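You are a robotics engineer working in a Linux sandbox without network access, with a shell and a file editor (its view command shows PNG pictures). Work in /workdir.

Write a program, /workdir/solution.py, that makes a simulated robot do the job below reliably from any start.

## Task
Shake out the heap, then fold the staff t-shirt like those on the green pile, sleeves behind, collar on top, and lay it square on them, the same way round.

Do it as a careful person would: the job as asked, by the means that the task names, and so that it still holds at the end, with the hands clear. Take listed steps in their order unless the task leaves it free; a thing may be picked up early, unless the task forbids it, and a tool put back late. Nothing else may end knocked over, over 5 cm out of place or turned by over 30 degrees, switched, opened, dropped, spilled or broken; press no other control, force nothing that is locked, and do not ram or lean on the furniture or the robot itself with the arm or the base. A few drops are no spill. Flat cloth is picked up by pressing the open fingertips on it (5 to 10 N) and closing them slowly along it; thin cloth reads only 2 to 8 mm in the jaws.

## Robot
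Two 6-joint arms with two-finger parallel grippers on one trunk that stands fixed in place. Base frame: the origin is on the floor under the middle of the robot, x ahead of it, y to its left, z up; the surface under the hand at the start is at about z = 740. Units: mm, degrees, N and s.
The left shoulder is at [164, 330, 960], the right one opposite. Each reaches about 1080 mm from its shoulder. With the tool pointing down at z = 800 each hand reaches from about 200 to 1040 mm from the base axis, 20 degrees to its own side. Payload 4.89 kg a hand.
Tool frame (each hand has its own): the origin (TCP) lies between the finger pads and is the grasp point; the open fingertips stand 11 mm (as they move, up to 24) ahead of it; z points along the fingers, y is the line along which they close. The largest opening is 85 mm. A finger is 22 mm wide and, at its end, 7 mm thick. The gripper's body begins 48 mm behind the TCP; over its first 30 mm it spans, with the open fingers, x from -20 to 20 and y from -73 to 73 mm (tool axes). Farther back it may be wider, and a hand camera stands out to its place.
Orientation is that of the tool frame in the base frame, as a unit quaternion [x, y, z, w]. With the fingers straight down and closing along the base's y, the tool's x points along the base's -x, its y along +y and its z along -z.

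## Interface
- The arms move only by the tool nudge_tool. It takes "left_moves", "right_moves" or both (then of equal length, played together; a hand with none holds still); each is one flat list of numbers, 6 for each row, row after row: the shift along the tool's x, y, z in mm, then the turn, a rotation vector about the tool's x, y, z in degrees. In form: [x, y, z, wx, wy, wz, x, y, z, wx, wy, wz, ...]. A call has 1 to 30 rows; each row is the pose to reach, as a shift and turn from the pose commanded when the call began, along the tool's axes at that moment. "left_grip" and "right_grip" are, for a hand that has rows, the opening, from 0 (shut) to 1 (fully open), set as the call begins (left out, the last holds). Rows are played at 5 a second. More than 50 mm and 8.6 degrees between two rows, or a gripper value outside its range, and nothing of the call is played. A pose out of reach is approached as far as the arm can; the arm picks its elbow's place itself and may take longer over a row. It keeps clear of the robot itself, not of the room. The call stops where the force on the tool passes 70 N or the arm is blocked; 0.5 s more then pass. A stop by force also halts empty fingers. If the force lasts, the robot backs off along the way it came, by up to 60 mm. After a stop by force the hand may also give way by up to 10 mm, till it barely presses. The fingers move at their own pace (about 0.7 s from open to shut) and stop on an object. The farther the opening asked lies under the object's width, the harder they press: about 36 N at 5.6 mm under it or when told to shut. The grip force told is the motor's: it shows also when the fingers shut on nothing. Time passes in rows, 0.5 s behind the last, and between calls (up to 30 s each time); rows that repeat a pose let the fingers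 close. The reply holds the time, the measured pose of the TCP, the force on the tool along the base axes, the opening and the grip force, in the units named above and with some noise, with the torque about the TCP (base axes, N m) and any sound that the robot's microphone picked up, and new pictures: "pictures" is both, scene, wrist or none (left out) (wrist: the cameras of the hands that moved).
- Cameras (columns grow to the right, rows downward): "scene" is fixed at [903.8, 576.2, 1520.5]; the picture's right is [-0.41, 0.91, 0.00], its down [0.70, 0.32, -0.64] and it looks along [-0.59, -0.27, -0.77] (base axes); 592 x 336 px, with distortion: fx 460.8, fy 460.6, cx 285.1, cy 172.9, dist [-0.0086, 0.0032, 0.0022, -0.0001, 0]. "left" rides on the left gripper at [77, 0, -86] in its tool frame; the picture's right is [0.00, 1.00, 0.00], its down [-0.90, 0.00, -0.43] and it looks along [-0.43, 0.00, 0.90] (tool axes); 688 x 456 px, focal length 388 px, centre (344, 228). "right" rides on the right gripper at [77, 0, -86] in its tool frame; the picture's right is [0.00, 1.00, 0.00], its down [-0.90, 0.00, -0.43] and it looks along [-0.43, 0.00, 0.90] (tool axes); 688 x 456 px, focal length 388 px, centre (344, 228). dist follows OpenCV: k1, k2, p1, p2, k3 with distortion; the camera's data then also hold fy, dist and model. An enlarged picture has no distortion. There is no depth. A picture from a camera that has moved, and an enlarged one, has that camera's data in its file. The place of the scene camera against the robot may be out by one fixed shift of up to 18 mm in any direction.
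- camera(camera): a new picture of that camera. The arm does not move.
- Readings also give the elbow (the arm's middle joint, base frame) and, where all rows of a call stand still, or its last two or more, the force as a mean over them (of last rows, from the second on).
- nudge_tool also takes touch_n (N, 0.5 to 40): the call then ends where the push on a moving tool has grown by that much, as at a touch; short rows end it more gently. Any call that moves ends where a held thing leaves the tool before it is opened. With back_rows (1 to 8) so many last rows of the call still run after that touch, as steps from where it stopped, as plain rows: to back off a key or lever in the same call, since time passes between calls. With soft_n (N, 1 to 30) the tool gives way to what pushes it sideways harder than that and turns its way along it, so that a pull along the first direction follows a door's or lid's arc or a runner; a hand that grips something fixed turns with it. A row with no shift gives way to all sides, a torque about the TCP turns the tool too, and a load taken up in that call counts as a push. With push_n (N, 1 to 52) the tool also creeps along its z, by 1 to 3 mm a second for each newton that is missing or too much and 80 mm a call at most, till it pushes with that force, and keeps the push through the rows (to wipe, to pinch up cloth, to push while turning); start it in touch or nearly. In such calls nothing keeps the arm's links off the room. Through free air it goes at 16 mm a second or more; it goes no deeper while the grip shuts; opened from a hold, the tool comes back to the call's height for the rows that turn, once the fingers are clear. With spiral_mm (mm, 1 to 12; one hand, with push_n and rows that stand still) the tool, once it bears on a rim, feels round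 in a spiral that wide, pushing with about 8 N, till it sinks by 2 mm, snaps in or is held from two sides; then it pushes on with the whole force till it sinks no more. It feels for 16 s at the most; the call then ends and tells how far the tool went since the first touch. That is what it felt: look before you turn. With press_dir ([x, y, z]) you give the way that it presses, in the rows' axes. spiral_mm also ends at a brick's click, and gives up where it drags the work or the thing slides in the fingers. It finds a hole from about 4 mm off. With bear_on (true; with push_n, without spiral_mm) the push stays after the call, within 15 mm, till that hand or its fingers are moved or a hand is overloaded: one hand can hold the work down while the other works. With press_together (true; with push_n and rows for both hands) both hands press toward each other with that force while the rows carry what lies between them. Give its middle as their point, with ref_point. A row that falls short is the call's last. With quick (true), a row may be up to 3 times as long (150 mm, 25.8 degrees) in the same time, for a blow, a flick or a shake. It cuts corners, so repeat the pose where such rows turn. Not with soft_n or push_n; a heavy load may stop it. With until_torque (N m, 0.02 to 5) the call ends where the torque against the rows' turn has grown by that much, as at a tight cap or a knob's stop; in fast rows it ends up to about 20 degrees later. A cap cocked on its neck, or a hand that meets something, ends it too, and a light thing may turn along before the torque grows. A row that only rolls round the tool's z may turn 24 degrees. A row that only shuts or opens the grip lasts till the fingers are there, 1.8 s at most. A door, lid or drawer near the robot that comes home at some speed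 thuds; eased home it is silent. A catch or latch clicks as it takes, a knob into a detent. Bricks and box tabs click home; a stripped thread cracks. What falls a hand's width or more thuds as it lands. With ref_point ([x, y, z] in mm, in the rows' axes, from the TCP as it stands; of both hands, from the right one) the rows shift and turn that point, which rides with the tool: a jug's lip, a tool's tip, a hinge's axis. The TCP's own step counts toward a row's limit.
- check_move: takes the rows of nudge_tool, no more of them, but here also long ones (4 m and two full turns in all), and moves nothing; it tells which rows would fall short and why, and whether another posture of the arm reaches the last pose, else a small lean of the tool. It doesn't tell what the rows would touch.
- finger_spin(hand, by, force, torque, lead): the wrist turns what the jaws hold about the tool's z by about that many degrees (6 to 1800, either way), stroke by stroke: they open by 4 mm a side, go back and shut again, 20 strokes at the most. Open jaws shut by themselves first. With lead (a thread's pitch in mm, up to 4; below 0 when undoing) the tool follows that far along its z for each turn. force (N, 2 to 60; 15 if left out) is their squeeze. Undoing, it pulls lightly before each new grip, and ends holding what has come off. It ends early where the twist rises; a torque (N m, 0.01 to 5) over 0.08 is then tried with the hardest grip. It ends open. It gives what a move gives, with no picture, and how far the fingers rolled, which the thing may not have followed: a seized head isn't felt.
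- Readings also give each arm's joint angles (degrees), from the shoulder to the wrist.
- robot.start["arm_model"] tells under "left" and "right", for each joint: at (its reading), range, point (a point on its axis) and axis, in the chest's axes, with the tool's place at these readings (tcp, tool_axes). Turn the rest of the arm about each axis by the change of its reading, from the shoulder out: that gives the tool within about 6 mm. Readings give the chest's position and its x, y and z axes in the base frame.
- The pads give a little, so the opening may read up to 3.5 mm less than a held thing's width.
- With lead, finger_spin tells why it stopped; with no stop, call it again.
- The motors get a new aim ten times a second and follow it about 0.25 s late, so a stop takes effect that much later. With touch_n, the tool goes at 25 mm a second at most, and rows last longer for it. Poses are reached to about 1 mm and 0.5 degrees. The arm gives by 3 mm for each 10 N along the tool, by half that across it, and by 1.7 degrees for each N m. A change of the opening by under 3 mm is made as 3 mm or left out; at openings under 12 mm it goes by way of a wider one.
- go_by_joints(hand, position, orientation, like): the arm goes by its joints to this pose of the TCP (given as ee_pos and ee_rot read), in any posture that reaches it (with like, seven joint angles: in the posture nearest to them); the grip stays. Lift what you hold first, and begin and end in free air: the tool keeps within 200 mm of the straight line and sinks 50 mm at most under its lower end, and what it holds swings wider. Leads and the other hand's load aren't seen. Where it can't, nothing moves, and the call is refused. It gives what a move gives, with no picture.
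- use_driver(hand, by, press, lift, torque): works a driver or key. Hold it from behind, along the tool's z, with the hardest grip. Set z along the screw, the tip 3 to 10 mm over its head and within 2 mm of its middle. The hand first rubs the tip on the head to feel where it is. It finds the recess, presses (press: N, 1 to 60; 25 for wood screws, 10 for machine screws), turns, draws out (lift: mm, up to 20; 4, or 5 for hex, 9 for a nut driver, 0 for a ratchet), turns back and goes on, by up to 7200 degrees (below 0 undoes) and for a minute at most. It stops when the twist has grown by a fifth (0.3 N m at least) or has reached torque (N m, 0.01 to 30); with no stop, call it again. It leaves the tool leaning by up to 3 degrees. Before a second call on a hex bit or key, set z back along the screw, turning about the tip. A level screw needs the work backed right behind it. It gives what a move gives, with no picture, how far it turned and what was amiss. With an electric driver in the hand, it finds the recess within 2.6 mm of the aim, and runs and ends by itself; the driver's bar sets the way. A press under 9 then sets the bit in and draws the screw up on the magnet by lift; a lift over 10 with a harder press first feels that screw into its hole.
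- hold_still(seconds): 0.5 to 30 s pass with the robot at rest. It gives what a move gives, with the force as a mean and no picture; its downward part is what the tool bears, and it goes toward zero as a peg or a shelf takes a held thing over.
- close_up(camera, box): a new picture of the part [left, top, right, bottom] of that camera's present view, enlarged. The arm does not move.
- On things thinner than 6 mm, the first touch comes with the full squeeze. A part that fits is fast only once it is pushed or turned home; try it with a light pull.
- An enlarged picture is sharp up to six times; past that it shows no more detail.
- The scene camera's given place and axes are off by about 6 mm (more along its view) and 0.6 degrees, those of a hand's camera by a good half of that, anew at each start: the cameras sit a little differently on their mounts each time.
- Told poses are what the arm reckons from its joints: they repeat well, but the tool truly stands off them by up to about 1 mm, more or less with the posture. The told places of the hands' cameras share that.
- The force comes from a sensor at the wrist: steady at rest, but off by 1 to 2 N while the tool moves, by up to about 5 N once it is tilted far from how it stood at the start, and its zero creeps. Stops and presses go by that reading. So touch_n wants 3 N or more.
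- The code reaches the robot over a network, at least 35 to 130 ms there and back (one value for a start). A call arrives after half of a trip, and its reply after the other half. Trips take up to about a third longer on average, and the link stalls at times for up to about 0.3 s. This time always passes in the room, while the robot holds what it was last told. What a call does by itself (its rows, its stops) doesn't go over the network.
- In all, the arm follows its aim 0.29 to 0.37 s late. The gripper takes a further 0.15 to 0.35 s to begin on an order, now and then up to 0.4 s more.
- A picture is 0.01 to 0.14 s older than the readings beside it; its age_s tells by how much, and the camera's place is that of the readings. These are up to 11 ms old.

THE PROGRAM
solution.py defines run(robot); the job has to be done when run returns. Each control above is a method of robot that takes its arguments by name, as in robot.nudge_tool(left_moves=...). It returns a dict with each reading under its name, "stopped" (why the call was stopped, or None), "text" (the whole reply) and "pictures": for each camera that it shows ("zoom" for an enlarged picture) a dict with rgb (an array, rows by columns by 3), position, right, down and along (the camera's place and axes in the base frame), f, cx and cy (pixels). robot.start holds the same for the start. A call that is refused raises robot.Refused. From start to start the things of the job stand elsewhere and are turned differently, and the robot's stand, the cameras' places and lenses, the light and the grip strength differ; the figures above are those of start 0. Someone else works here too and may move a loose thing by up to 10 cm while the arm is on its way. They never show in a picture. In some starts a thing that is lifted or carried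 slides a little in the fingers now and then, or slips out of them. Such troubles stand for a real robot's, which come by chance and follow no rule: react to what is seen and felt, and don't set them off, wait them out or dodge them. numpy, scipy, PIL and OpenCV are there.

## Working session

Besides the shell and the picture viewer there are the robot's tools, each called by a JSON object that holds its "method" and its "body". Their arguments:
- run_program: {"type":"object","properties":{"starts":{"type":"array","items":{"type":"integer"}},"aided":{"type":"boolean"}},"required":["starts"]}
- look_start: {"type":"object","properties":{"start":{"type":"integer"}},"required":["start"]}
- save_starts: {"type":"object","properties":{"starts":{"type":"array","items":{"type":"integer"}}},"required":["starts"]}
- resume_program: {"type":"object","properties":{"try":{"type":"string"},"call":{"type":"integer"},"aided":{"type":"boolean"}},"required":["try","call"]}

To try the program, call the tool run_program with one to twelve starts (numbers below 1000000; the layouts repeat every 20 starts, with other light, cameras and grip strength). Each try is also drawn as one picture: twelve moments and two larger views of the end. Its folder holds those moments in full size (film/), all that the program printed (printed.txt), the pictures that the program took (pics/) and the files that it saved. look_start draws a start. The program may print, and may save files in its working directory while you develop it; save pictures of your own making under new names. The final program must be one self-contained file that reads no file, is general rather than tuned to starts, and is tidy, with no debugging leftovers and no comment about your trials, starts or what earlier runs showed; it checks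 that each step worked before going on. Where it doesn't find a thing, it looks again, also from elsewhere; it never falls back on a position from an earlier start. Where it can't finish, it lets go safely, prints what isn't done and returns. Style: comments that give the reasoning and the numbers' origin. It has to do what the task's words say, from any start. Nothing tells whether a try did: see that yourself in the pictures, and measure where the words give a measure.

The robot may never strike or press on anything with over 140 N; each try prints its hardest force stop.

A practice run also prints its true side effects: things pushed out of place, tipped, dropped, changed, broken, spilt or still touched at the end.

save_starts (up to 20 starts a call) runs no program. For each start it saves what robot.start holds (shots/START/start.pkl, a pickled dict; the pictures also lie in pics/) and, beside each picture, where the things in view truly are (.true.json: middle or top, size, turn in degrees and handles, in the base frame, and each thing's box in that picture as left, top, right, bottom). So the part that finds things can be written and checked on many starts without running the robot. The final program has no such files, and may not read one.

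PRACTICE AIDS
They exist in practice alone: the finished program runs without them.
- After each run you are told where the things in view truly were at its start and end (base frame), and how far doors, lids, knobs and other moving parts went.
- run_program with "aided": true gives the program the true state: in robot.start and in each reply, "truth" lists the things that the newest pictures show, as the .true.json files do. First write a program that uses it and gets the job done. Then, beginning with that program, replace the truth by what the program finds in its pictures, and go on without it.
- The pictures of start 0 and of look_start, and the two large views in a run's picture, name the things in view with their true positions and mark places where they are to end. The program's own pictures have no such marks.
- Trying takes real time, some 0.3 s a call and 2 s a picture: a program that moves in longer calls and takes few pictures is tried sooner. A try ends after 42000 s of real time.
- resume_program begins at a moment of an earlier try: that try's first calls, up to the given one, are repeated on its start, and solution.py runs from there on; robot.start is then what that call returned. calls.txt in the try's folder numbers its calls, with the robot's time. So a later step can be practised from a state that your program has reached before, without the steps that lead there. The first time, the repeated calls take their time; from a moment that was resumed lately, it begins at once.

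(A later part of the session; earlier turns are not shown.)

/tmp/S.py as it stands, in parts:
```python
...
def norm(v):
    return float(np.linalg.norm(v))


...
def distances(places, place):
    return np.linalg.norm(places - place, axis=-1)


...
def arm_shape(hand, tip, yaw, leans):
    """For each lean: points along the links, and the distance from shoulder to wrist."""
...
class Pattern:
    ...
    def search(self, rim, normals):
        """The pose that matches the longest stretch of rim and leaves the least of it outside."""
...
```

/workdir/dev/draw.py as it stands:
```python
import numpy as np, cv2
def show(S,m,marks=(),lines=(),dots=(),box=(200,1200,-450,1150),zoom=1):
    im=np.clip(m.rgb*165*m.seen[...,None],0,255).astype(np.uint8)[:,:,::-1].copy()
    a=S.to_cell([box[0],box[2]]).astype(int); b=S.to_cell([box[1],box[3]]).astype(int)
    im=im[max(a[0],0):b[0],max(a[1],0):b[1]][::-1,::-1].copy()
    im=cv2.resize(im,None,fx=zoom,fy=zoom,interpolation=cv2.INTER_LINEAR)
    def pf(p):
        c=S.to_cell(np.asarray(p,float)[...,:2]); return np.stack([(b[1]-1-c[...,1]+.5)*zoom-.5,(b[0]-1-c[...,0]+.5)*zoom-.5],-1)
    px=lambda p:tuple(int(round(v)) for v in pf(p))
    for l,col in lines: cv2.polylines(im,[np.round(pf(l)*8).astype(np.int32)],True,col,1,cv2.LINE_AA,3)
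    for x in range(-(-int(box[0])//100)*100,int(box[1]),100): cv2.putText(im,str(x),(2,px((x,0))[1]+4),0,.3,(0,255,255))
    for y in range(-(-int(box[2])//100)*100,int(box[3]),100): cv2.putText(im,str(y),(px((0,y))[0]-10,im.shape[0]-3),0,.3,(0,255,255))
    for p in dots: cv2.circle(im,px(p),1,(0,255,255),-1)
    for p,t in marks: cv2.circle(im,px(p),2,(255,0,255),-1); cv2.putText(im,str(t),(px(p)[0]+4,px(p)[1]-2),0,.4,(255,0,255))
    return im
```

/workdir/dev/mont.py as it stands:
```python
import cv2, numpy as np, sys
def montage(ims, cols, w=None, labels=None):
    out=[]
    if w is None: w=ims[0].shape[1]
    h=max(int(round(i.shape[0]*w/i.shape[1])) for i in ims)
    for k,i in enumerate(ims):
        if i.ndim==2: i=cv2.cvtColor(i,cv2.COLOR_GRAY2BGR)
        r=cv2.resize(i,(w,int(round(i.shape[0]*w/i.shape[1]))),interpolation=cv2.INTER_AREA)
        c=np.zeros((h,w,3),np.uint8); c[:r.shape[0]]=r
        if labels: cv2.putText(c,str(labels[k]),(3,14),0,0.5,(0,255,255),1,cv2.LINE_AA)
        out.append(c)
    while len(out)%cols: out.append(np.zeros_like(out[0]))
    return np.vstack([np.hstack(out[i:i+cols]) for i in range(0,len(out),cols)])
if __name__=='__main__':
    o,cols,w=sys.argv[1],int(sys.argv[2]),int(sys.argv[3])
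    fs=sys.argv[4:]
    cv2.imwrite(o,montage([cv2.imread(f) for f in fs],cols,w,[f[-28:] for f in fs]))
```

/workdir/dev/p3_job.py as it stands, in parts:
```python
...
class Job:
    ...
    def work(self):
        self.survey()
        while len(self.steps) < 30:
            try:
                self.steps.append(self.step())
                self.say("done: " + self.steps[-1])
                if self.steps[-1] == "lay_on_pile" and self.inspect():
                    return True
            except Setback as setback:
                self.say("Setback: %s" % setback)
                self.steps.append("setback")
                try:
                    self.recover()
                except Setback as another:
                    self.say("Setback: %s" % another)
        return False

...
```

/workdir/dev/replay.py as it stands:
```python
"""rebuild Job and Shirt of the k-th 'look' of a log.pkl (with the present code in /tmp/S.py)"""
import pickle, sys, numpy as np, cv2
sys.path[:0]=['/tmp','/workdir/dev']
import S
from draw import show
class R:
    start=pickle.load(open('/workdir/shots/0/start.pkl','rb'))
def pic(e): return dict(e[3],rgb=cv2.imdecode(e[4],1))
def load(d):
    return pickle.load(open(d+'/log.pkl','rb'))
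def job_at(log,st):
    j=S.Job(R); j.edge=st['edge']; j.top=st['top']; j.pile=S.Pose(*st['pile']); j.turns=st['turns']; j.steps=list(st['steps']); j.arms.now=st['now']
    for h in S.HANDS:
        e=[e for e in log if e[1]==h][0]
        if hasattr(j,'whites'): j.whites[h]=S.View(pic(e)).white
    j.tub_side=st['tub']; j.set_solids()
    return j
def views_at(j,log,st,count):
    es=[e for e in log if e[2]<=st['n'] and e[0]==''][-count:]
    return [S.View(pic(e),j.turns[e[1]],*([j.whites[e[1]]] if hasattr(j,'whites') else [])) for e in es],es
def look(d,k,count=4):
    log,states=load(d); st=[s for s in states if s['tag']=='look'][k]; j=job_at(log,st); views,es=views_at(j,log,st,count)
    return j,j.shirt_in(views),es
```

View /tmp/m.png

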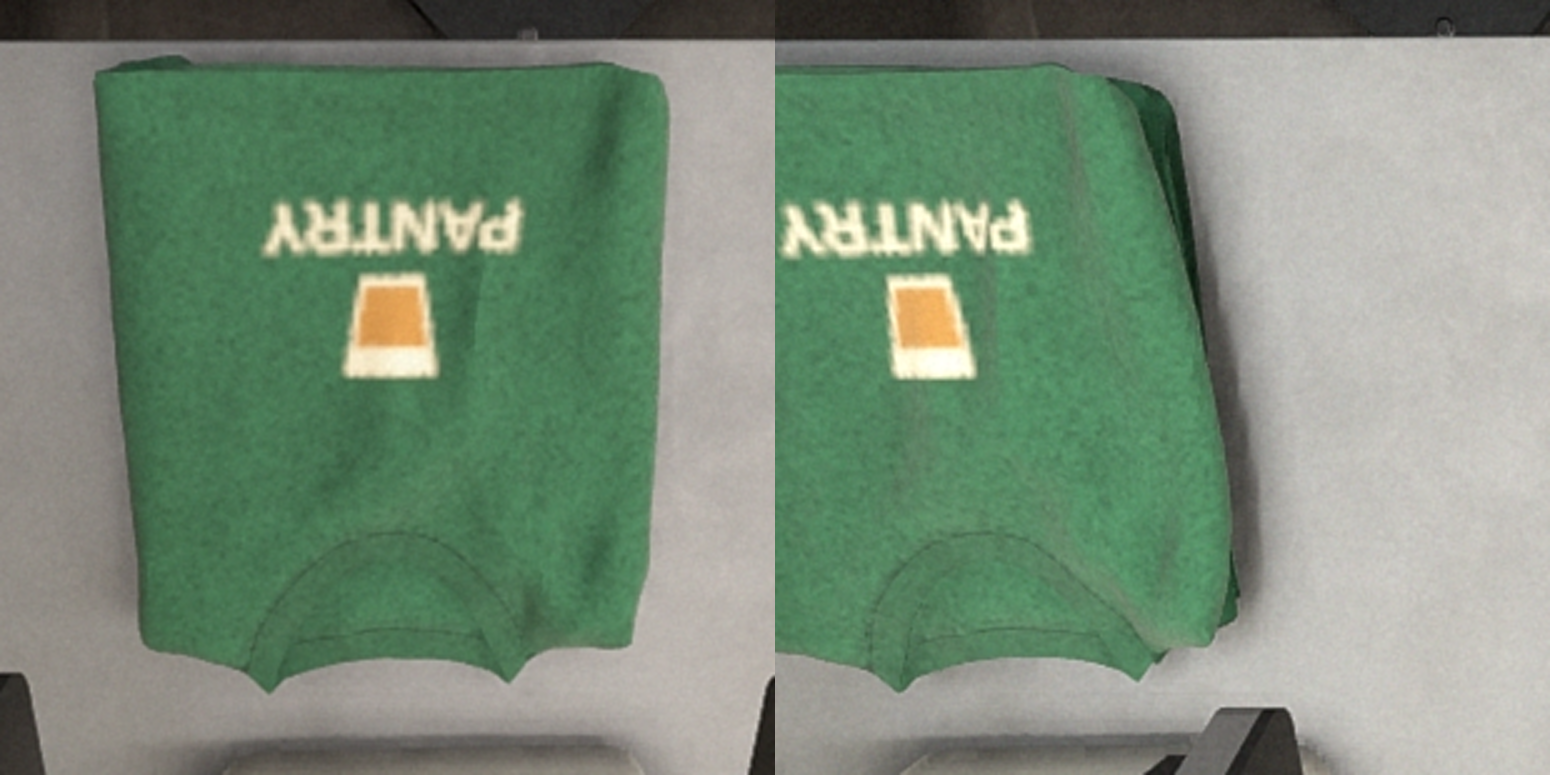

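View /workdir/runs/020_start119/film.png

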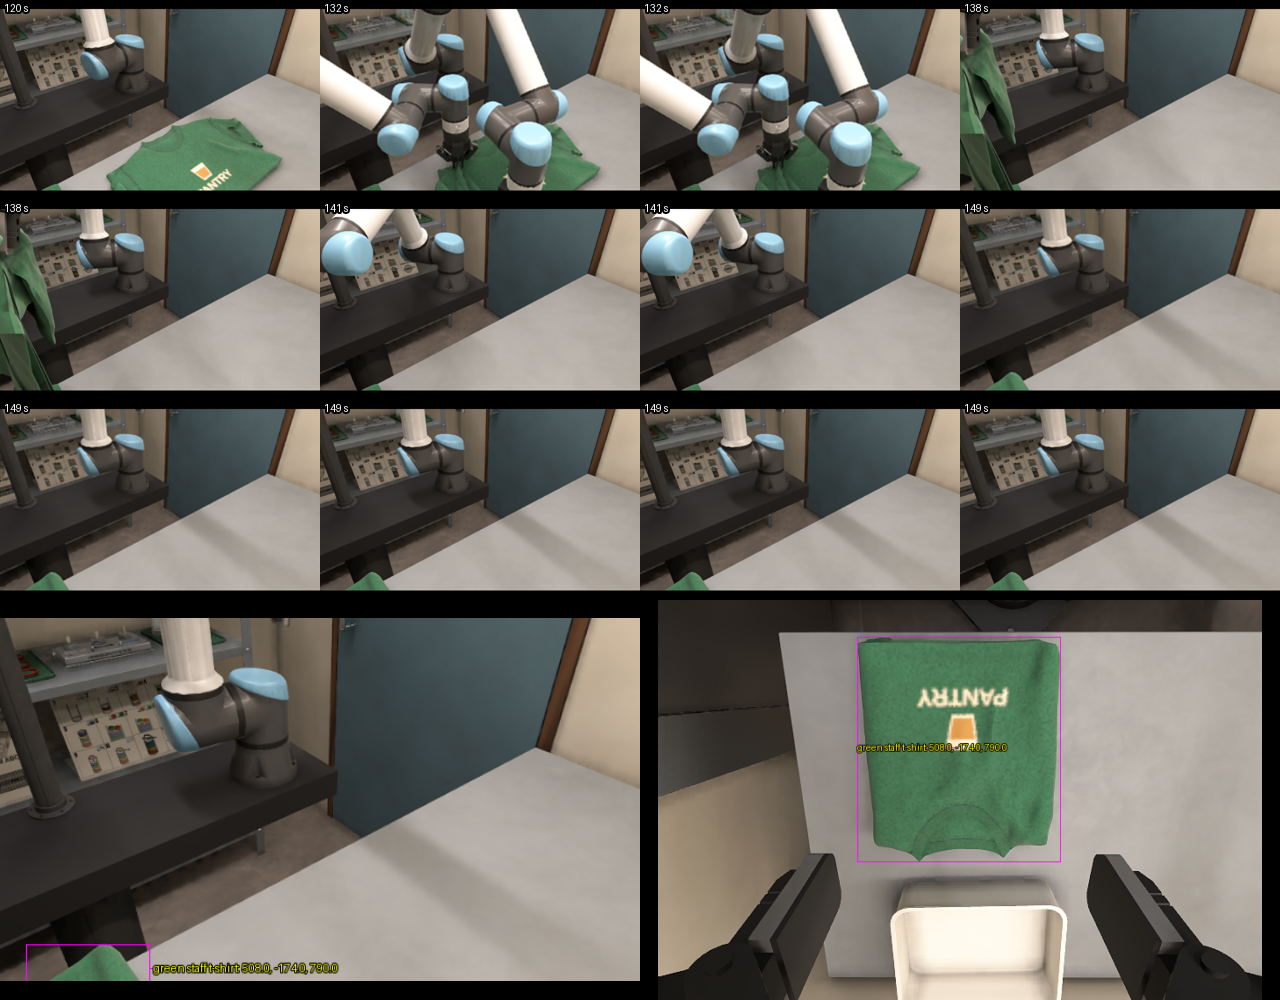

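```bash
cd /workdir; cp dev/p3_job.py dev/p3_job_lay1.py; for s in 100 101 103 106 107 108 110 113 114 115 117 119; do echo $s $(grep -h -E "^(done|Setback)" runs/014_start$s/printed.txt | sed 's/done: //; s/Setback: /!/' | cut -c1-22 | tr '\n' ','); done; python dev/mont.py /tmp/m.png 5 400 $(for s in 100 103 106 107; do ls runs/014_start$s/v*look.png | tail -n +2; done)
```

```text
100 shake_out,lay_by_side,!the cloth slipped out,!the cloth slipped out,shake_out,
101 !a pinch came up empty,!a move was cut short:,!the cloth slipped out,lay_by_side,!a move was cut short:,!a move was cut short:,!a move was cut short:,!a move was cut short:,!a move was cut short:,!a move was cut short:,!a move was cut short:,!a move was cut short:,!a move was cut short:,!a move was cut short:,!a move was cut short:,!a move was cut short:,
103 !the cloth slipped out,shake_out,shake_out,shake_out,lay_by_side,shake_out,
106 shake_out,lay_by_side,lay_by_hem,shake_out,lay_by_side,lay_by_hem,!a move was cut short:,
107 shake_out,shake_out,shake_out,shake_out,shake_out,
108 shake_out,lay_by_side,lay_by_hem,lay_by_hem,fold_hem_under,lay_on_pile,
110 shake_out,shake_out,lay_by_side,lay_by_hem,lay_by_hem,shake_out,
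113 shake_out,shake_out,lay_by_side,lay_by_hem,!a pinch came up empty,shake_out,
114 !a pinch came up empty,shake_out,shake_out,shake_out,shake_out,lay_by_side,lay_by_hem,
115 !a pinch came up empty,shake_out,shake_out,shake_out,shake_out,
117 shake_out,lay_by_side,lay_by_hem,shake_out,shake_out,shake_out,
119 shake_out,lay_by_side,lay_by_hem,fold_hem_under,lay_on_pile,
```

View /tmp/m.png

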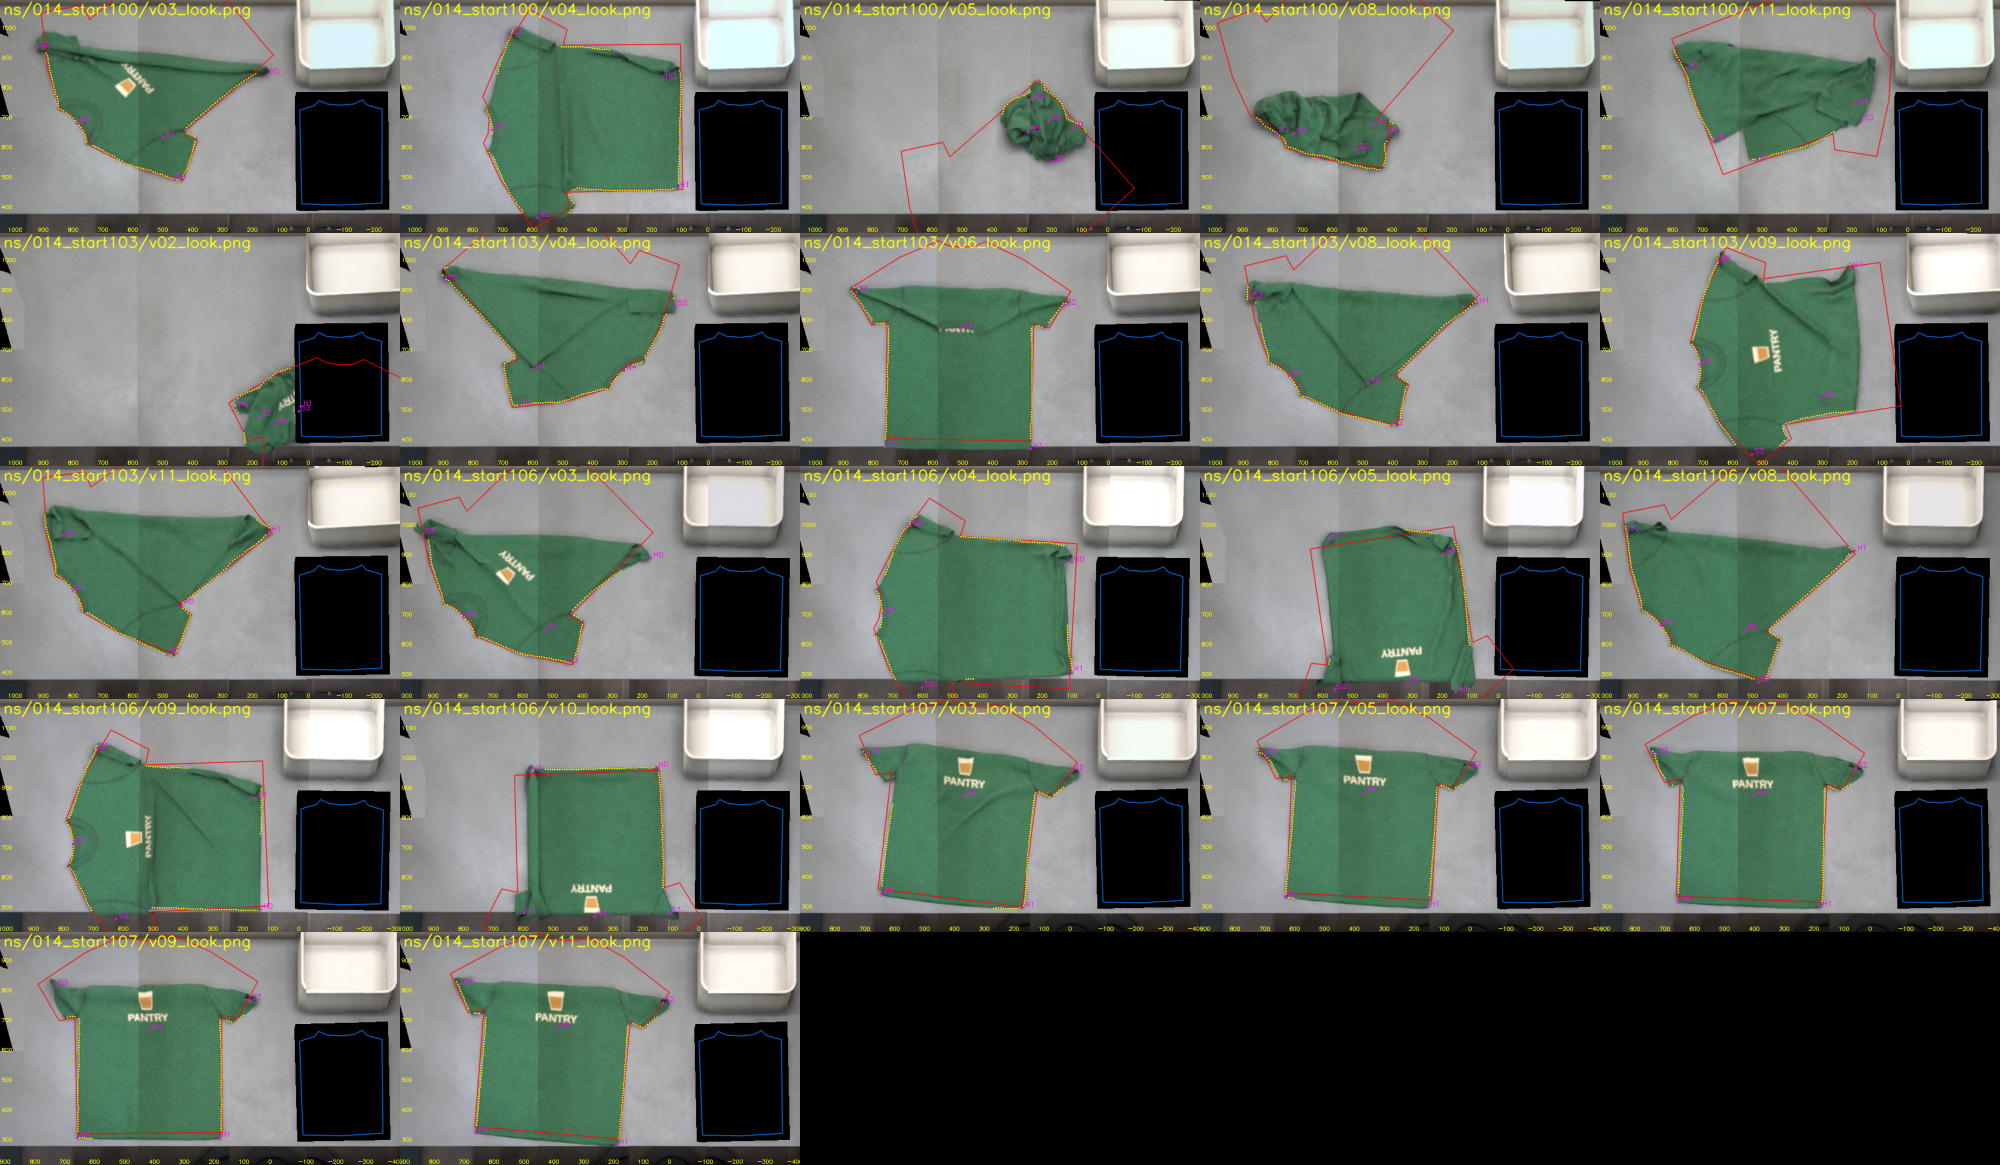

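```bash
cd /workdir; python dev/mont.py /tmp/m.png 6 335 $(for s in 108 110 113 114 115 117 119; do ls runs/014_start$s/v*look.png | tail -n +2; done) $(ls runs/014_start101/v*look.png | sed -n 2,6p)
```

```text
(no output)
```

View /tmp/m.png

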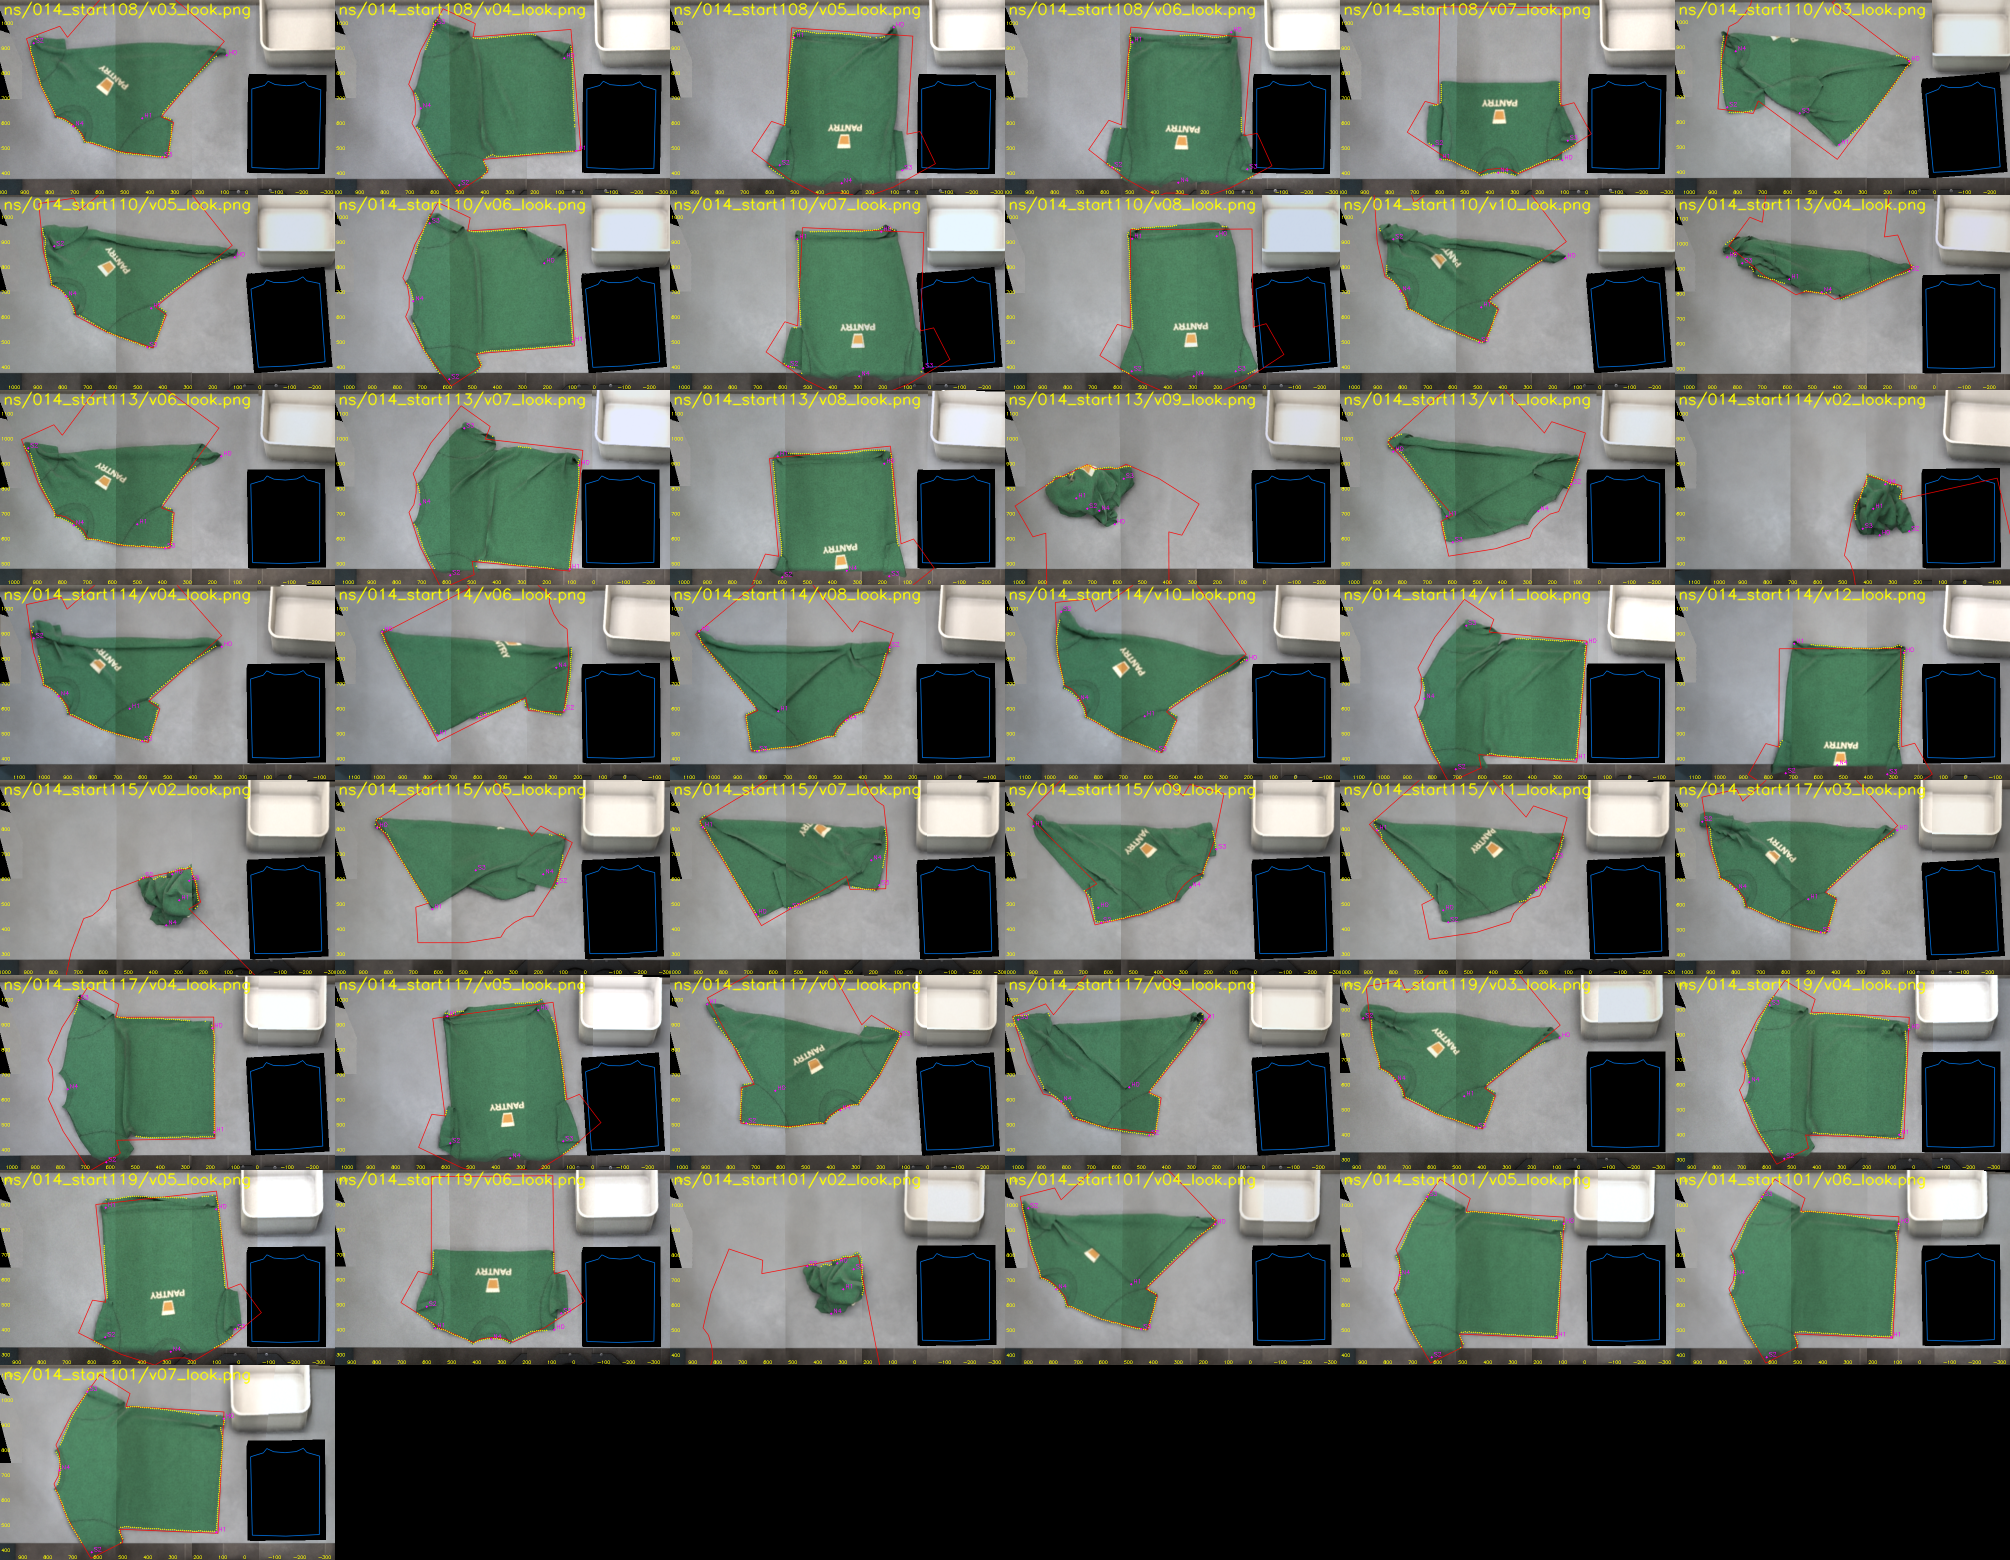

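```bash
cd /workdir; for s in 100 103 101; do echo "=== $s"; grep -v "truth" runs/014_start$s/log.txt | grep -B5 -A1 "slipped out" | cut -c1-260 | head -40; done; echo; grep -v truth runs/014_start101/log.txt | grep -B3 "passed its limit" | cut -c1-200 | head -40
```

```text
=== 100
[54 pinch 3] t=86.5 real=2724 l:[480, 129, 764] L0 F[-1.1, 0.3, 8.0] w42.7 r:[845, 135, 768] L20 F[-0.4, 0.9, 8.0] w42.7
[55 pinch 8] t=88.8 real=2831 l:[479, 129, 801] L0 F[0.3, 0.1, -0.1] w2.4 r:[845, 134, 803] L20 F[0.6, 0.5, -0.1] w2.4
[56 hang 12] t=92.1 real=2956 l:[328, 537, 1405] L0 F[0.2, -0.4, -1.0] w2.4 r:[322, 165, 1404] L20 F[1.4, 0.0, 0.4] w2.4
[57 hang 19] t=96.2 real=3074 l:[328, 597, 1406] L0 F[-0.1, 0.3, 0.0] w0.0 r:[325, 107, 1404] L12 F[0.5, -0.5, 0.0] w2.4
     stopped in row 17 (right hand): the force on the tool changed by as much as was asked; the commanded pose now lies on the row's line, as far along as the tool got ["stopped in row 17 (right hand): the force on the tool changed by as much as was asked; the
  Setback: the cloth slipped out
[58 recover 1] t=97.0 real=3102 l:[328, 597, 1406] L0 F[0.0, 0.2, -0.2] w0.0 r:[325, 108, 1405] L12 F[0.1, 0.2, -0.3] w2.4
--
[81 pinch 7] t=139.4 real=4562 l:[798, 947, 824] L10 F[0.1, -0.5, 0.0] w3.1 r:[636, 325, 804] L12 F[0.8, -0.3, 0.7] w42.3
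[82 pinch 3] t=140.9 real=4624 l:[797, 947, 824] L10 F[0.0, 0.0, -0.4] w3.1 r:[636, 324, 766] L12 F[0.3, -0.2, 4.4] w42.3
[83 pinch 8] t=143.1 real=4717 l:[798, 947, 824] L10 F[0.0, 0.2, -0.1] w3.1 r:[636, 323, 802] L12 F[0.1, -0.2, -0.1] w4.9
[84 hang 10] t=145.8 real=4826 l:[661, 904, 1118] L0 F[0.1, 0.0, -0.9] w3.1 r:[546, 271, 1118] L10 F[0.9, 0.0, 0.3] w0.0
     stopped in row 5 (right hand): the held thing left the tool; the commanded pose is now the measured one ['stopped in row 5 (right hand): the held thing left the tool; the commanded pose is now the measured one']
  Setback: the cloth slipped out
[85 recover 3] t=147.1 real=4882 l:[661, 892, 1321] L30 F[-0.2, 1.1, -1.0] w3.1 r:[547, 271, 1117] L10 F[0.8, 0.0, 1.4] w0.0
=== 103
[17 pinch 7] t=18.6 real=65 l:[548, 237, 800] L0 F[0.0, 0.3, 0.0] w41.7 r:[460, -209, 1243] L0 F[0.1, -0.5, -0.9] w85.2
[18 pinch 3] t=19.9 real=124 l:[551, 241, 766] L1 F[0.6, -0.4, 8.5] w42.8 r:[460, -209, 1243] L0 F[0.0, -0.2, -0.7] w85.2
[19 pinch 8] t=22.2 real=274 l:[550, 242, 802] L0 F[0.0, 0.5, -0.8] w5.3 r:[460, -209, 1243] L0 F[0.1, -0.9, -0.5] w85.2
[20 draw_out 18] t=24.9 real=423 l:[489, 128, 1579] L40 F[-0.3, -0.2, -3.6] w0.0 r:[461, -209, 1243] L0 F[-0.3, -1.1, -0.8] w85.2
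     stopped in row 10 (left hand): the held thing left the tool; the commanded pose is now the measured one ['stopped in row 10 (left hand): the held thing left the tool; the commanded pose is now the measured one']
  Setback: the cloth slipped out
[21 recover 1] t=25.7 real=464 l:[488, 128, 1580] L40 F[-0.5, 0.0, -3.6] w0.0 r:[460, -209, 1243] L0 F[-0.3, -0.3, -0.7] w85.2
=== 101
     None ['the right forearm leant on something, up to 5 N']
[41 release 6] t=60.9 real=1899 l:[953, 888, 793] L30 F[-0.7, -0.3, -0.6] w3.2 r:[864, 113, 787] L56 F[-2.5, 0.9, 2.0] w25.3
     stopped in row 1 (right hand): the arm was blocked; the commanded pose is now the measured one ['the right forearm leant on something, up to 25 N', 'stopped in row 1 (right hand): the arm was blocked; the commanded pose is now the measured one']
  Setback: a move was cut short: stopped in row 1 (right hand): the arm was blocked; the commanded pose is now the measured one
[42 recover 9] t=64.3 real=1963 l:[946, 881, 1306] L72 F[-0.1, 0.5, -0.7] w40.3 r:[873, 107, 1060] L30 F[-0.8, 0.7, -0.3] w40.3
  Setback: the cloth slipped out
[43 look_from 7] t=67.3 real=1973 l:[536, 695, 1264] L8 F[-0.7, 1.0, -0.7] w84.8 r:[534, -153, 1264] L8 F[0.4, -0.3, -0.4] w84.8

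  look: edge 422 pile [ 635. -149.] -179.5 top 778 tub 42; shirt [743. 773.] way 267.0 matched 1776 spill 0 spread 0.99 up False down True known True
[65 pinch 8] t=103.3 real=2890 l:[491, 147, 802] L0 F[-0.4, 0.2, -1.3] w41.9 r:[904, 111, 824] L32 F[7.4, -1.9, 34.4] w44.5
[66 pinch 4] t=104.4 real=2899 l:[493, 146, 789] L0 F[0.2, 0.4, -0.7] w41.9 r:[902, 113, 821] L32 F[-2.6, 0.8, 3.8] w46.4
     stopped in row 3 (right hand): the force on the tool passed its limit at 83 N (the readings are from after the stop); the commanded pose is now the measured one ['stopped in row 3 (right hand): t
  Setback: a move was cut short: stopped in row 3 (right hand): the force on the tool passed its limit at 83 N (the readings are from after the stop); the commanded pose is now the measured one
--
  look: edge 422 pile [ 635. -149.] -179.5 top 778 tub 43; shirt [742. 774.] way 267.2 matched 1744 spill 0 spread 0.99 up False down True known True
[75 pinch 8] t=115.7 real=2936 l:[490, 147, 802] L0 F[-0.5, 0.4, -0.7] w42.2 r:[903, 114, 824] L32 F[7.2, -2.7, 34.7] w44.2
[76 pinch 4] t=116.8 real=2946 l:[490, 146, 787] L0 F[0.0, 1.0, -1.1] w42.2 r:[904, 115, 820] L32 F[-2.3, 1.0, 4.3] w57.0
     stopped in row 3 (right hand): the force on the tool passed its limit at 84 N (the readings are from after the stop); the commanded pose is now the measured one ['stopped in row 3 (right hand): t
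  Setback: a move was cut short: stopped in row 3 (right hand): the force on the tool passed its limit at 84 N (the readings are from after the stop); the commanded pose is now the measured one
--
[83 look_from 4] t=124.8 real=2977 l:[534, 86, 1264] L8 F[-0.6, 0.0, -1.1] w85.1 r:[529, -166, 1250] L7 F[0.4, 0.1, 0.4] w85.1
  look: edge 422 pile [ 635. -149.] -179.5 top 778 tub 42; shirt [741. 773.] way 267.2 matched 1776 spill 0 spread 0.99 up False down True known True
[85 pinch 8] t=127.6 real=2990 l:[492, 142, 829] L0 F[0.4, 0.6, -0.5] w41.9 r:[905, 111, 834] L29 F[-1.8, 0.2, 4.0] w42.2
     stopped in row 8 (right hand): the force on the tool passed its limit at 246 N (the readings are from after the stop); the commanded pose is now the measured one ['stopped in row 8 (right hand): 
  Setback: a move was cut short: stopped in row 8 (right hand): the force on the tool passed its limit at 246 N (the readings are from after the stop); the commanded pose is now the measured one
--
  look: edge 422 pile [ 635. -148.] -179.4 top 778 tub 44; shirt [740. 773.] way 267.2 matched 1760 spill 0 spread 0.99 up False down True known True
[94 pinch 8] t=138.2 real=3026 l:[491, 145, 802] L0 F[0.1, 0.7, -0.3] w42.2 r:[905, 112, 827] L32 F[8.0, 0.7, 35.9] w43.2
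[95 pinch 4] t=139.3 real=3030 l:[492, 145, 790] L0 F[-0.2, -0.3, -1.5] w42.2 r:[906, 114, 825] L33 F[-1.7, 1.0, 4.3] w41.9
     stopped in row 3 (right hand): the force on the tool passed its limit at 96 N (the readings are from after the stop); the commanded pose is now the measured one ['stopped in row 3 (right hand): t
  Setback: a move was cut short: stopped in row 3 (right hand): the force on the tool passed its limit at 96 N (the readings are from after the stop); the commanded pose is now the measured one
--
  look: edge 422 pile [ 636. -149.] -179.6 top 778 tub 45; shirt [745. 774.] way 266.6 matched 1816 spill 0 spread 1.00 up False down True known True
[104 pinch 8] t=150.9 real=3073 l:[490, 146, 802] L0 F[-0.1, 0.2, -1.0] w42.2 r:[907, 112, 826] L32 F[7.1, 1.7, 34.5] w43.5
[105 pinch 4] t=152.0 real=3084 l:[492, 146, 789] L0 F[-0.6, 0.2, -0.5] w42.2 r:[905, 112, 821] L32 F[-1.6, 1.6, 3.0] w55.0
     stopped in row 3 (right hand): the force on the tool passed its limit at 93 N (the readings are from after the stop); the commanded pose is now the measured one ['stopped in row 3 (right hand): t
  Setback: a move was cut short: stopped in row 3 (right hand): the force on the tool passed its limit at 93 N (the readings are from after the stop); the commanded pose is now the measured one
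--
[112 look_from 4] t=159.8 real=3110 l:[534, 84, 1264] L8 F[-0.4, 1.2, 0.3] w85.1 r:[528, -168, 1248] L7 F[0.7, 0.0, 0.2] w85.1
  look: edge 422 pile [ 635. -149.] -179.5 top 778 tub 43; shirt [743. 774.] way 266.9 matched 1800 spill 0 spread 0.99 up False down True known True
[114 pinch 8] t=162.6 real=3120 l:[492, 146, 829] L0 F[-0.1, -0.5, -0.7] w41.9 r:[905, 112, 833] L29 F[-0.3, 0.1, 0.5] w42.2
     stopped in row 8 (right hand): the force on the tool passed its limit at 292 N (the readings are from after the stop); the commanded pose is now the measured one ['stopped in row 8 (right hand): 
  Setback: a move was cut short: stopped in row 8 (right hand): the force on the tool passed its limit at 292 N (the readings are from after the stop); the commanded pose is now the measured one
--
  look: edge 422 pile [ 636. -148.] -179.4 top 778 tub 42; shirt [743. 773.] way 267.0 matched 1816 spill 0 spread 0.99 up False down True known True
[123 pinch 8] t=174.0 real=3157 l:[489, 144, 802] L0 F[0.0, 0.6, 0.0] w42.2 r:[908, 112, 826] L33 F[7.5, -0.6, 33.8] w43.2
[124 pinch 4] t=175.1 real=3166 l:[490, 145, 789] L0 F[-0.1, -0.6, -0.1] w42.2 r:[906, 114, 824] L32 F[-3.8, 3.0, 6.7] w41.6
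     stopped in row 3 (right hand): the force on the tool passed its limit at 102 N (the readings are from after the stop); the commanded pose is now the measured one ['stopped in row 3 (right hand): 
```

```bash
cd /workdir; for s in 100 101 103 106 107 108 110 113 114 115 117 119; do echo "=== $s"; grep -E "truth|look:|done:|Setback" runs/014_start$s/log.txt | python -c "
import sys,re
o=None
for l in sys.stdin:
    if 'truth' in l:
        m=re.search(r\"'lies_open': ([\d.]+)\",l); o=m and m.group(1)
    elif 'look:' in l: print('  open',o,l[l.index('matched'):].strip(),end=' -> ')
    else: print(l.strip()[:40])
" | head -9; echo; done
```

```text
=== 100
  open 0.12 matched 304 spill 0 spread 0.16 up False down False known False -> done: shake_out
  open 0.56 matched 1016 spill 8 spread 0.60 up True down False known True -> done: lay_by_side
  open 0.88 matched 1408 spill 0 spread 0.97 up False down True known True -> Setback: the cloth slipped out
  open 0.14 matched 344 spill 0 spread 0.22 up False down False known False -> Setback: the cloth slipped out
  open 0.24 matched 544 spill 0 spread 0.21 up False down False known False -> done: shake_out
  open 0.5 matched 584 spill 0 spread 0.62 up False down False known False -> 
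=== 101
  open 0.12 matched 344 spill 0 spread 0.19 up False down False known False -> Setback: a pinch came up empty
  open 0.12 matched 352 spill 0 spread 0.19 up False down False known False -> Setback: a move was cut short: stopped i
Setback: the cloth slipped out
  open 0.62 matched 1216 spill 0 spread 0.68 up False down False known True -> done: lay_by_side
  open 0.92 matched 1776 spill 0 spread 0.99 up False down True known True -> Setback: a move was cut short: stopped i
  open 0.92 matched 1744 spill 0 spread 0.99 up False down True known True -> Setback: a move was cut short: stopped i
  open 0.92 matched 1776 spill 0 spread 0.99 up False down True known True -> Setback: a move was cut short: stopped i
  open 0.92 matched 1760 spill 0 spread 0.99 up False down True known True -> Setback: a move was cut short: stopped i
  open 0.92 matched 1816 spill 0 spread 1.00 up False down True known True -> Setback: a move was cut short: stopped i

=== 103
  open 0.12 matched 312 spill 0 spread 0.16 up False down False known False -> Setback: the cloth slipped out
  open 0.16 matched 256 spill 0 spread 0.49 up False down False known False -> done: shake_out
  open 0.59 matched 1080 spill 0 spread 0.67 up False down False known True -> done: shake_out
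  open 0.79 matched 1024 spill 0 spread 0.84 up False down False known True -> done: shake_out
  open 0.6 matched 1064 spill 0 spread 0.65 up False down False known True -> done: lay_by_side
  open 0.77 matched 936 spill 0 spread 0.84 up True down False known True -> done: shake_out
  open 0.6 matched 1120 spill 0 spread 0.68 up False down False known True -> 
=== 106
  open 0.12 matched 304 spill 0 spread 0.14 up False down False known False -> done: shake_out
  open 0.6 matched 992 spill 56 spread 0.60 up True down False known True -> done: lay_by_side
  open 0.86 matched 1032 spill 0 spread 0.99 up False down True known True -> done: lay_by_hem
  open 0.7 matched 488 spill 232 spread 0.96 up True down False known False -> done: shake_out
  open 0.66 matched 1152 spill 0 spread 0.68 up False down False known True -> done: lay_by_side
  open 0.87 matched 1216 spill 0 spread 0.97 up True down False known True -> done: lay_by_hem
  open 0.69 matched 776 spill 0 spread 0.94 up True down False known True -> Setback: a move was cut short: out of re

=== 107
  open 0.12 matched 344 spill 0 spread 0.18 up False down False known False -> done: shake_out
  open 0.75 matched 912 spill 0 spread 0.81 up True down False known True -> done: shake_out
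  open 0.76 matched 952 spill 104 spread 0.81 up True down False known True -> done: shake_out
  open 0.75 matched 920 spill 0 spread 0.81 up True down False known True -> done: shake_out
  open 0.75 matched 888 spill 0 spread 0.81 up True down False known True -> done: shake_out
  open 0.76 matched 960 spill 0 spread 0.81 up True down False known True -> 
=== 108
  open 0.12 matched 320 spill 0 spread 0.17 up False down False known False -> done: shake_out
  open 0.66 matched 1152 spill 16 spread 0.69 up True down False known True -> done: lay_by_side
  open 0.88 matched 1368 spill 0 spread 0.98 up False down True known True -> done: lay_by_hem
  open 0.8 matched 776 spill 0 spread 0.94 up True down False known True -> done: lay_by_hem
  open 0.83 matched 616 spill 0 spread 0.96 up True down False known True -> done: fold_hem_under
  open 0.52 matched 728 spill 0 spread 0.53 up True down False known True -> done: lay_on_pile

=== 110
  open 0.12 matched 328 spill 0 spread 0.17 up False down False known False -> done: shake_out
  open 0.59 matched 696 spill 0 spread 0.67 up False down False known True -> done: shake_out
  open 0.57 matched 1064 spill 24 spread 0.64 up True down False known True -> done: lay_by_side
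  open 0.88 matched 1496 spill 0 spread 0.98 up False down True known True -> done: lay_by_hem
  open 0.77 matched 744 spill 0 spread 0.94 up True down False known True -> done: lay_by_hem
  open 0.77 matched 664 spill 0 spread 0.92 up True down False known True -> done: shake_out
  open 0.5 matched 872 spill 72 spread 0.57 up False down False known True -> 
=== 113
  open 0.12 matched 320 spill 0 spread 0.16 up False down False known False -> done: shake_out
  open 0.3 matched 608 spill 40 spread 0.36 up False down False known False -> done: shake_out
  open 0.58 matched 1080 spill 104 spread 0.59 up True down False known True -> done: lay_by_side
  open 0.85 matched 1040 spill 0 spread 0.97 up False down True known True -> done: lay_by_hem
  open 0.66 matched 1152 spill 0 spread 0.99 up True down False known True -> Setback: a pinch came up empty
  open 0.16 matched 360 spill 0 spread 0.25 up False down False known False -> done: shake_out
  open 0.54 matched 512 spill 0 spread 0.63 up False down False known False -> 
=== 114
  open 0.12 matched 344 spill 0 spread 0.33 up False down False known False -> Setback: a pinch came up empty
  open 0.12 matched 344 spill 0 spread 0.32 up False down False known False -> done: shake_out
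  open 0.55 matched 1008 spill 0 spread 0.59 up True down False known True -> done: shake_out
  open 0.58 matched 992 spill 0 spread 0.61 up False down False known True -> done: shake_out
  open 0.61 matched 1200 spill 0 spread 0.62 up False down False known True -> done: shake_out
  open 0.61 matched 1112 spill 0 spread 0.62 up True down False known True -> done: lay_by_side
  open 0.88 matched 1320 spill 0 spread 0.98 up False down True known True -> done: lay_by_hem
  open 0.67 matched 800 spill 0 spread 0.96 up True down False known True -> 
=== 115
  open 0.12 matched 336 spill 0 spread 0.23 up False down False known False -> Setback: a pinch came up empty
  open 0.12 matched 336 spill 0 spread 0.18 up False down False known False -> done: shake_out
  open 0.51 matched 536 spill 0 spread 0.60 up False down False known False -> done: shake_out
  open 0.55 matched 792 spill 0 spread 0.63 up False down False known True -> done: shake_out
  open 0.54 matched 592 spill 216 spread 0.57 up True down False known False -> done: shake_out
  open 0.54 matched 592 spill 0 spread 0.65 up False down False known False -> 
=== 117
  open 0.12 matched 312 spill 0 spread 0.15 up False down False known False -> done: shake_out
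  open 0.59 matched 1088 spill 0 spread 0.65 up False down False known True -> done: lay_by_side
  open 0.86 matched 1128 spill 24 spread 0.97 up False down True known True -> done: lay_by_hem
  open 0.84 matched 616 spill 0 spread 0.96 up True down False known True -> done: shake_out
  open 0.65 matched 1216 spill 0 spread 0.67 up True down False known True -> done: shake_out
  open 0.64 matched 1128 spill 0 spread 0.69 up False down False known True -> done: shake_out

=== 119
  open 0.12 matched 320 spill 0 spread 0.15 up False down False known False -> done: shake_out
  open 0.59 matched 1024 spill 24 spread 0.65 up True down False known True -> done: lay_by_side
  open 0.9 matched 1528 spill 0 spread 0.99 up False down True known True -> done: lay_by_hem
  open 0.88 matched 1096 spill 0 spread 0.99 up True down False known True -> done: fold_hem_under
  open 0.53 matched 696 spill 0 spread 0.53 up True down False known True -> done: lay_on_pile
```

```bash
cd /workdir; for s in 101 114 115; do grep -E "truth" runs/014_start$s/log.txt | head -2 | cut -c1-60; done; for s in 100 101 103 106 107 108 110 113 114 115 117 119; do echo $s $(grep -E "look:" runs/014_start$s/printed.txt | sed 's/;.*//; s/look: //' | sed -n '1p;$p' | tr '\n' '|'); done; grep -h "packet:" runs/014*/printed.txt; python - <<'E'
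import re,glob,numpy as np
for f in sorted(glob.glob('runs/014*/log.txt')):
    L=[l for l in open(f)]; out=[]
    for i,l in enumerate(L):
        if re.match(r'\[\d+ hang',l) and re.match(r'\[\d+ hang',L[i-1]):
            def span(l):
                a,b=[np.array(eval(x)) for x in re.findall(r'[lr]:(\[[^\]]*\])',l)]; return np.linalg.norm(a-b)
            d=next((x for x in L[i:] if 'done:' in x or 'Setback' in x),'?').split()[-1]
            out.append(f'{d[-4:]} {span(L[i-1]):.0f}+{span(l)-span(L[i-1]):.0f}')
    print(f[-11:-8],out)
E
python - <<'E'
import sys; sys.path[:0]=['/workdir/dev','/tmp']
from replay import *
log,states=load('/workdir/runs/014_start101')
st=[s for s in states if s['tag']=='laid'][0]; j=job_at(log,st); tip,yaw,lean=st['now']['right']; print(tip,yaw,lean,j.side,j.edge,j.tub_side)
shape,stretch=S.arm_shape('right',tip,yaw,np.array([lean])); print(stretch)
for name,(lo,hi) in zip(('table','pile','tub'),j.arms.solids): print(name,S.distances(shape[0],shape[0].clip(lo,hi)).reshape(8,6).min(1).round())
print(shape[0][[12,17,23,29]].round())
E
```

```text
   truth {'centre': [674.0, 317.0, 784.0], 'corners': [[764.
   truth {'centre': [673.0, 317.0, 783.0], 'corners': [[764.
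   truth {'centre': [607.0, 362.0, 784.0], 'corners': [[716.
   truth {'centre': [607.0, 362.0, 784.0], 'corners': [[716.
   truth {'centre': [524.0, 317.0, 784.0], 'corners': [[614.
   truth {'centre': [523.0, 317.0, 783.0], 'corners': [[613.
100 edge 372 pile [586. -96.] -179.4 top 771 tub 14|edge 372 pile [586. -97.] -179.5 top 771 tub 12|
101 edge 422 pile [ 636. -148.] -179.4 top 778 tub 48|edge 422 pile [ 635. -149.] -179.5 top 778 tub 37|
103 edge 371 pile [587. -95.] -179.1 top 773 tub -38|edge 371 pile [587. -95.] -179.2 top 773 tub -38|
106 edge 477 pile [ 689. -129.] 179.2 top 774 tub 48|edge 477 pile [ 688. -128.] -180.5 top 774 tub 48|
107 edge 275 pile [ 492. -226.] -178.6 top 769 tub 5|edge 275 pile [ 492. -226.] -178.7 top 769 tub 6|
108 edge 373 pile [ 595. -143.] -180.7 top 770 tub -56|edge 373 pile [ 595. -143.] -180.7 top 770 tub -58|
110 edge 369 pile [ 585. -100.] -175.4 top 778 tub -26|edge 369 pile [ 585. -100.] -175.3 top 778 tub -26|
113 edge 475 pile [680. -92.] -179.4 top 768 tub -61|edge 475 pile [680. -91.] -179.4 top 768 tub -61|
114 edge 374 pile [580. 32.] -179.5 top 772 tub -88|edge 374 pile [580. 32.] -179.4 top 772 tub -86|
115 edge 278 pile [ 482. -131.] -177.8 top 776 tub 19|edge 278 pile [ 482. -132.] -177.7 top 776 tub 19|
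117 edge 378 pile [ 581. -104.] -176.7 top 767 tub 22|edge 378 pile [ 581. -103.] -176.3 top 767 tub 22|
119 edge 320 pile [ 528. -172.] -179.8 top 778 tub 45|edge 320 pile [ 528. -172.] -179.8 top 778 tub 45|
packet: length 370, collar -7, skew 0.5, waviness 1.5
packet: length 371, collar -5, skew -0.9, waviness 1.7
100 ['_out 696+64', 'side 453+101', 'out 372+118', '_out 608+75']
101 ['one 723+60', 'side 489+87']
103 ['_out 696+68', '_out 681+65', '_out 699+106', 'side 479+81', '_out 672+84']
106 ['_out 673+98', 'side 428+86', '_hem 395+52', '_out 685+90', 'side 515+56', '_hem 389+31']
107 ['_out 707+65', '_out 670+49', '_out 676+48', '_out 671+53', '_out 664+56']
108 ['_out 718+81', 'side 464+89', '_hem 388+45', '_hem 380+24']
110 ['_out 660+70', '_out 672+98', 'side 497+71', '_hem 351+39']
113 ['_out 649+91', '_out 725+73', 'side 405+139', '_hem 424+43', '_out 682+67']
114 ['_out 703+77', '_out 689+52', '_out 734+77', '_out 722+76', 'side 497+65', '_hem 450+29']
115 ['_out 647+76', '_out 689+73', '_out 701+76', '_out 701+56', '? 721+80']
117 ['_out 681+93', 'side 472+120', '_hem 424+37', '_out 727+80', '_out 683+133', '_out 739+85']
119 ['_out 689+80', 'side 468+66', '_hem 433+48']
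[881.57635468 113.         770.        ] 80.0752705849651 [56.  0.] -4.451586957323087 421.57635467980293 38.0
[739.57398937]
table [339. 329. 100. 100. 100.  83.  38.  81.]
pile [312. 293.  63.  63. 107. 128. 125.  61.]
tub [546. 481. 152. 152. 202.  80.  75.  49.]
[[ 409. -202. 1068.]
 [ 679.  -34.  840.]
 [ 608.   80.  840.]
 [ 661.  113.  919.]]
```

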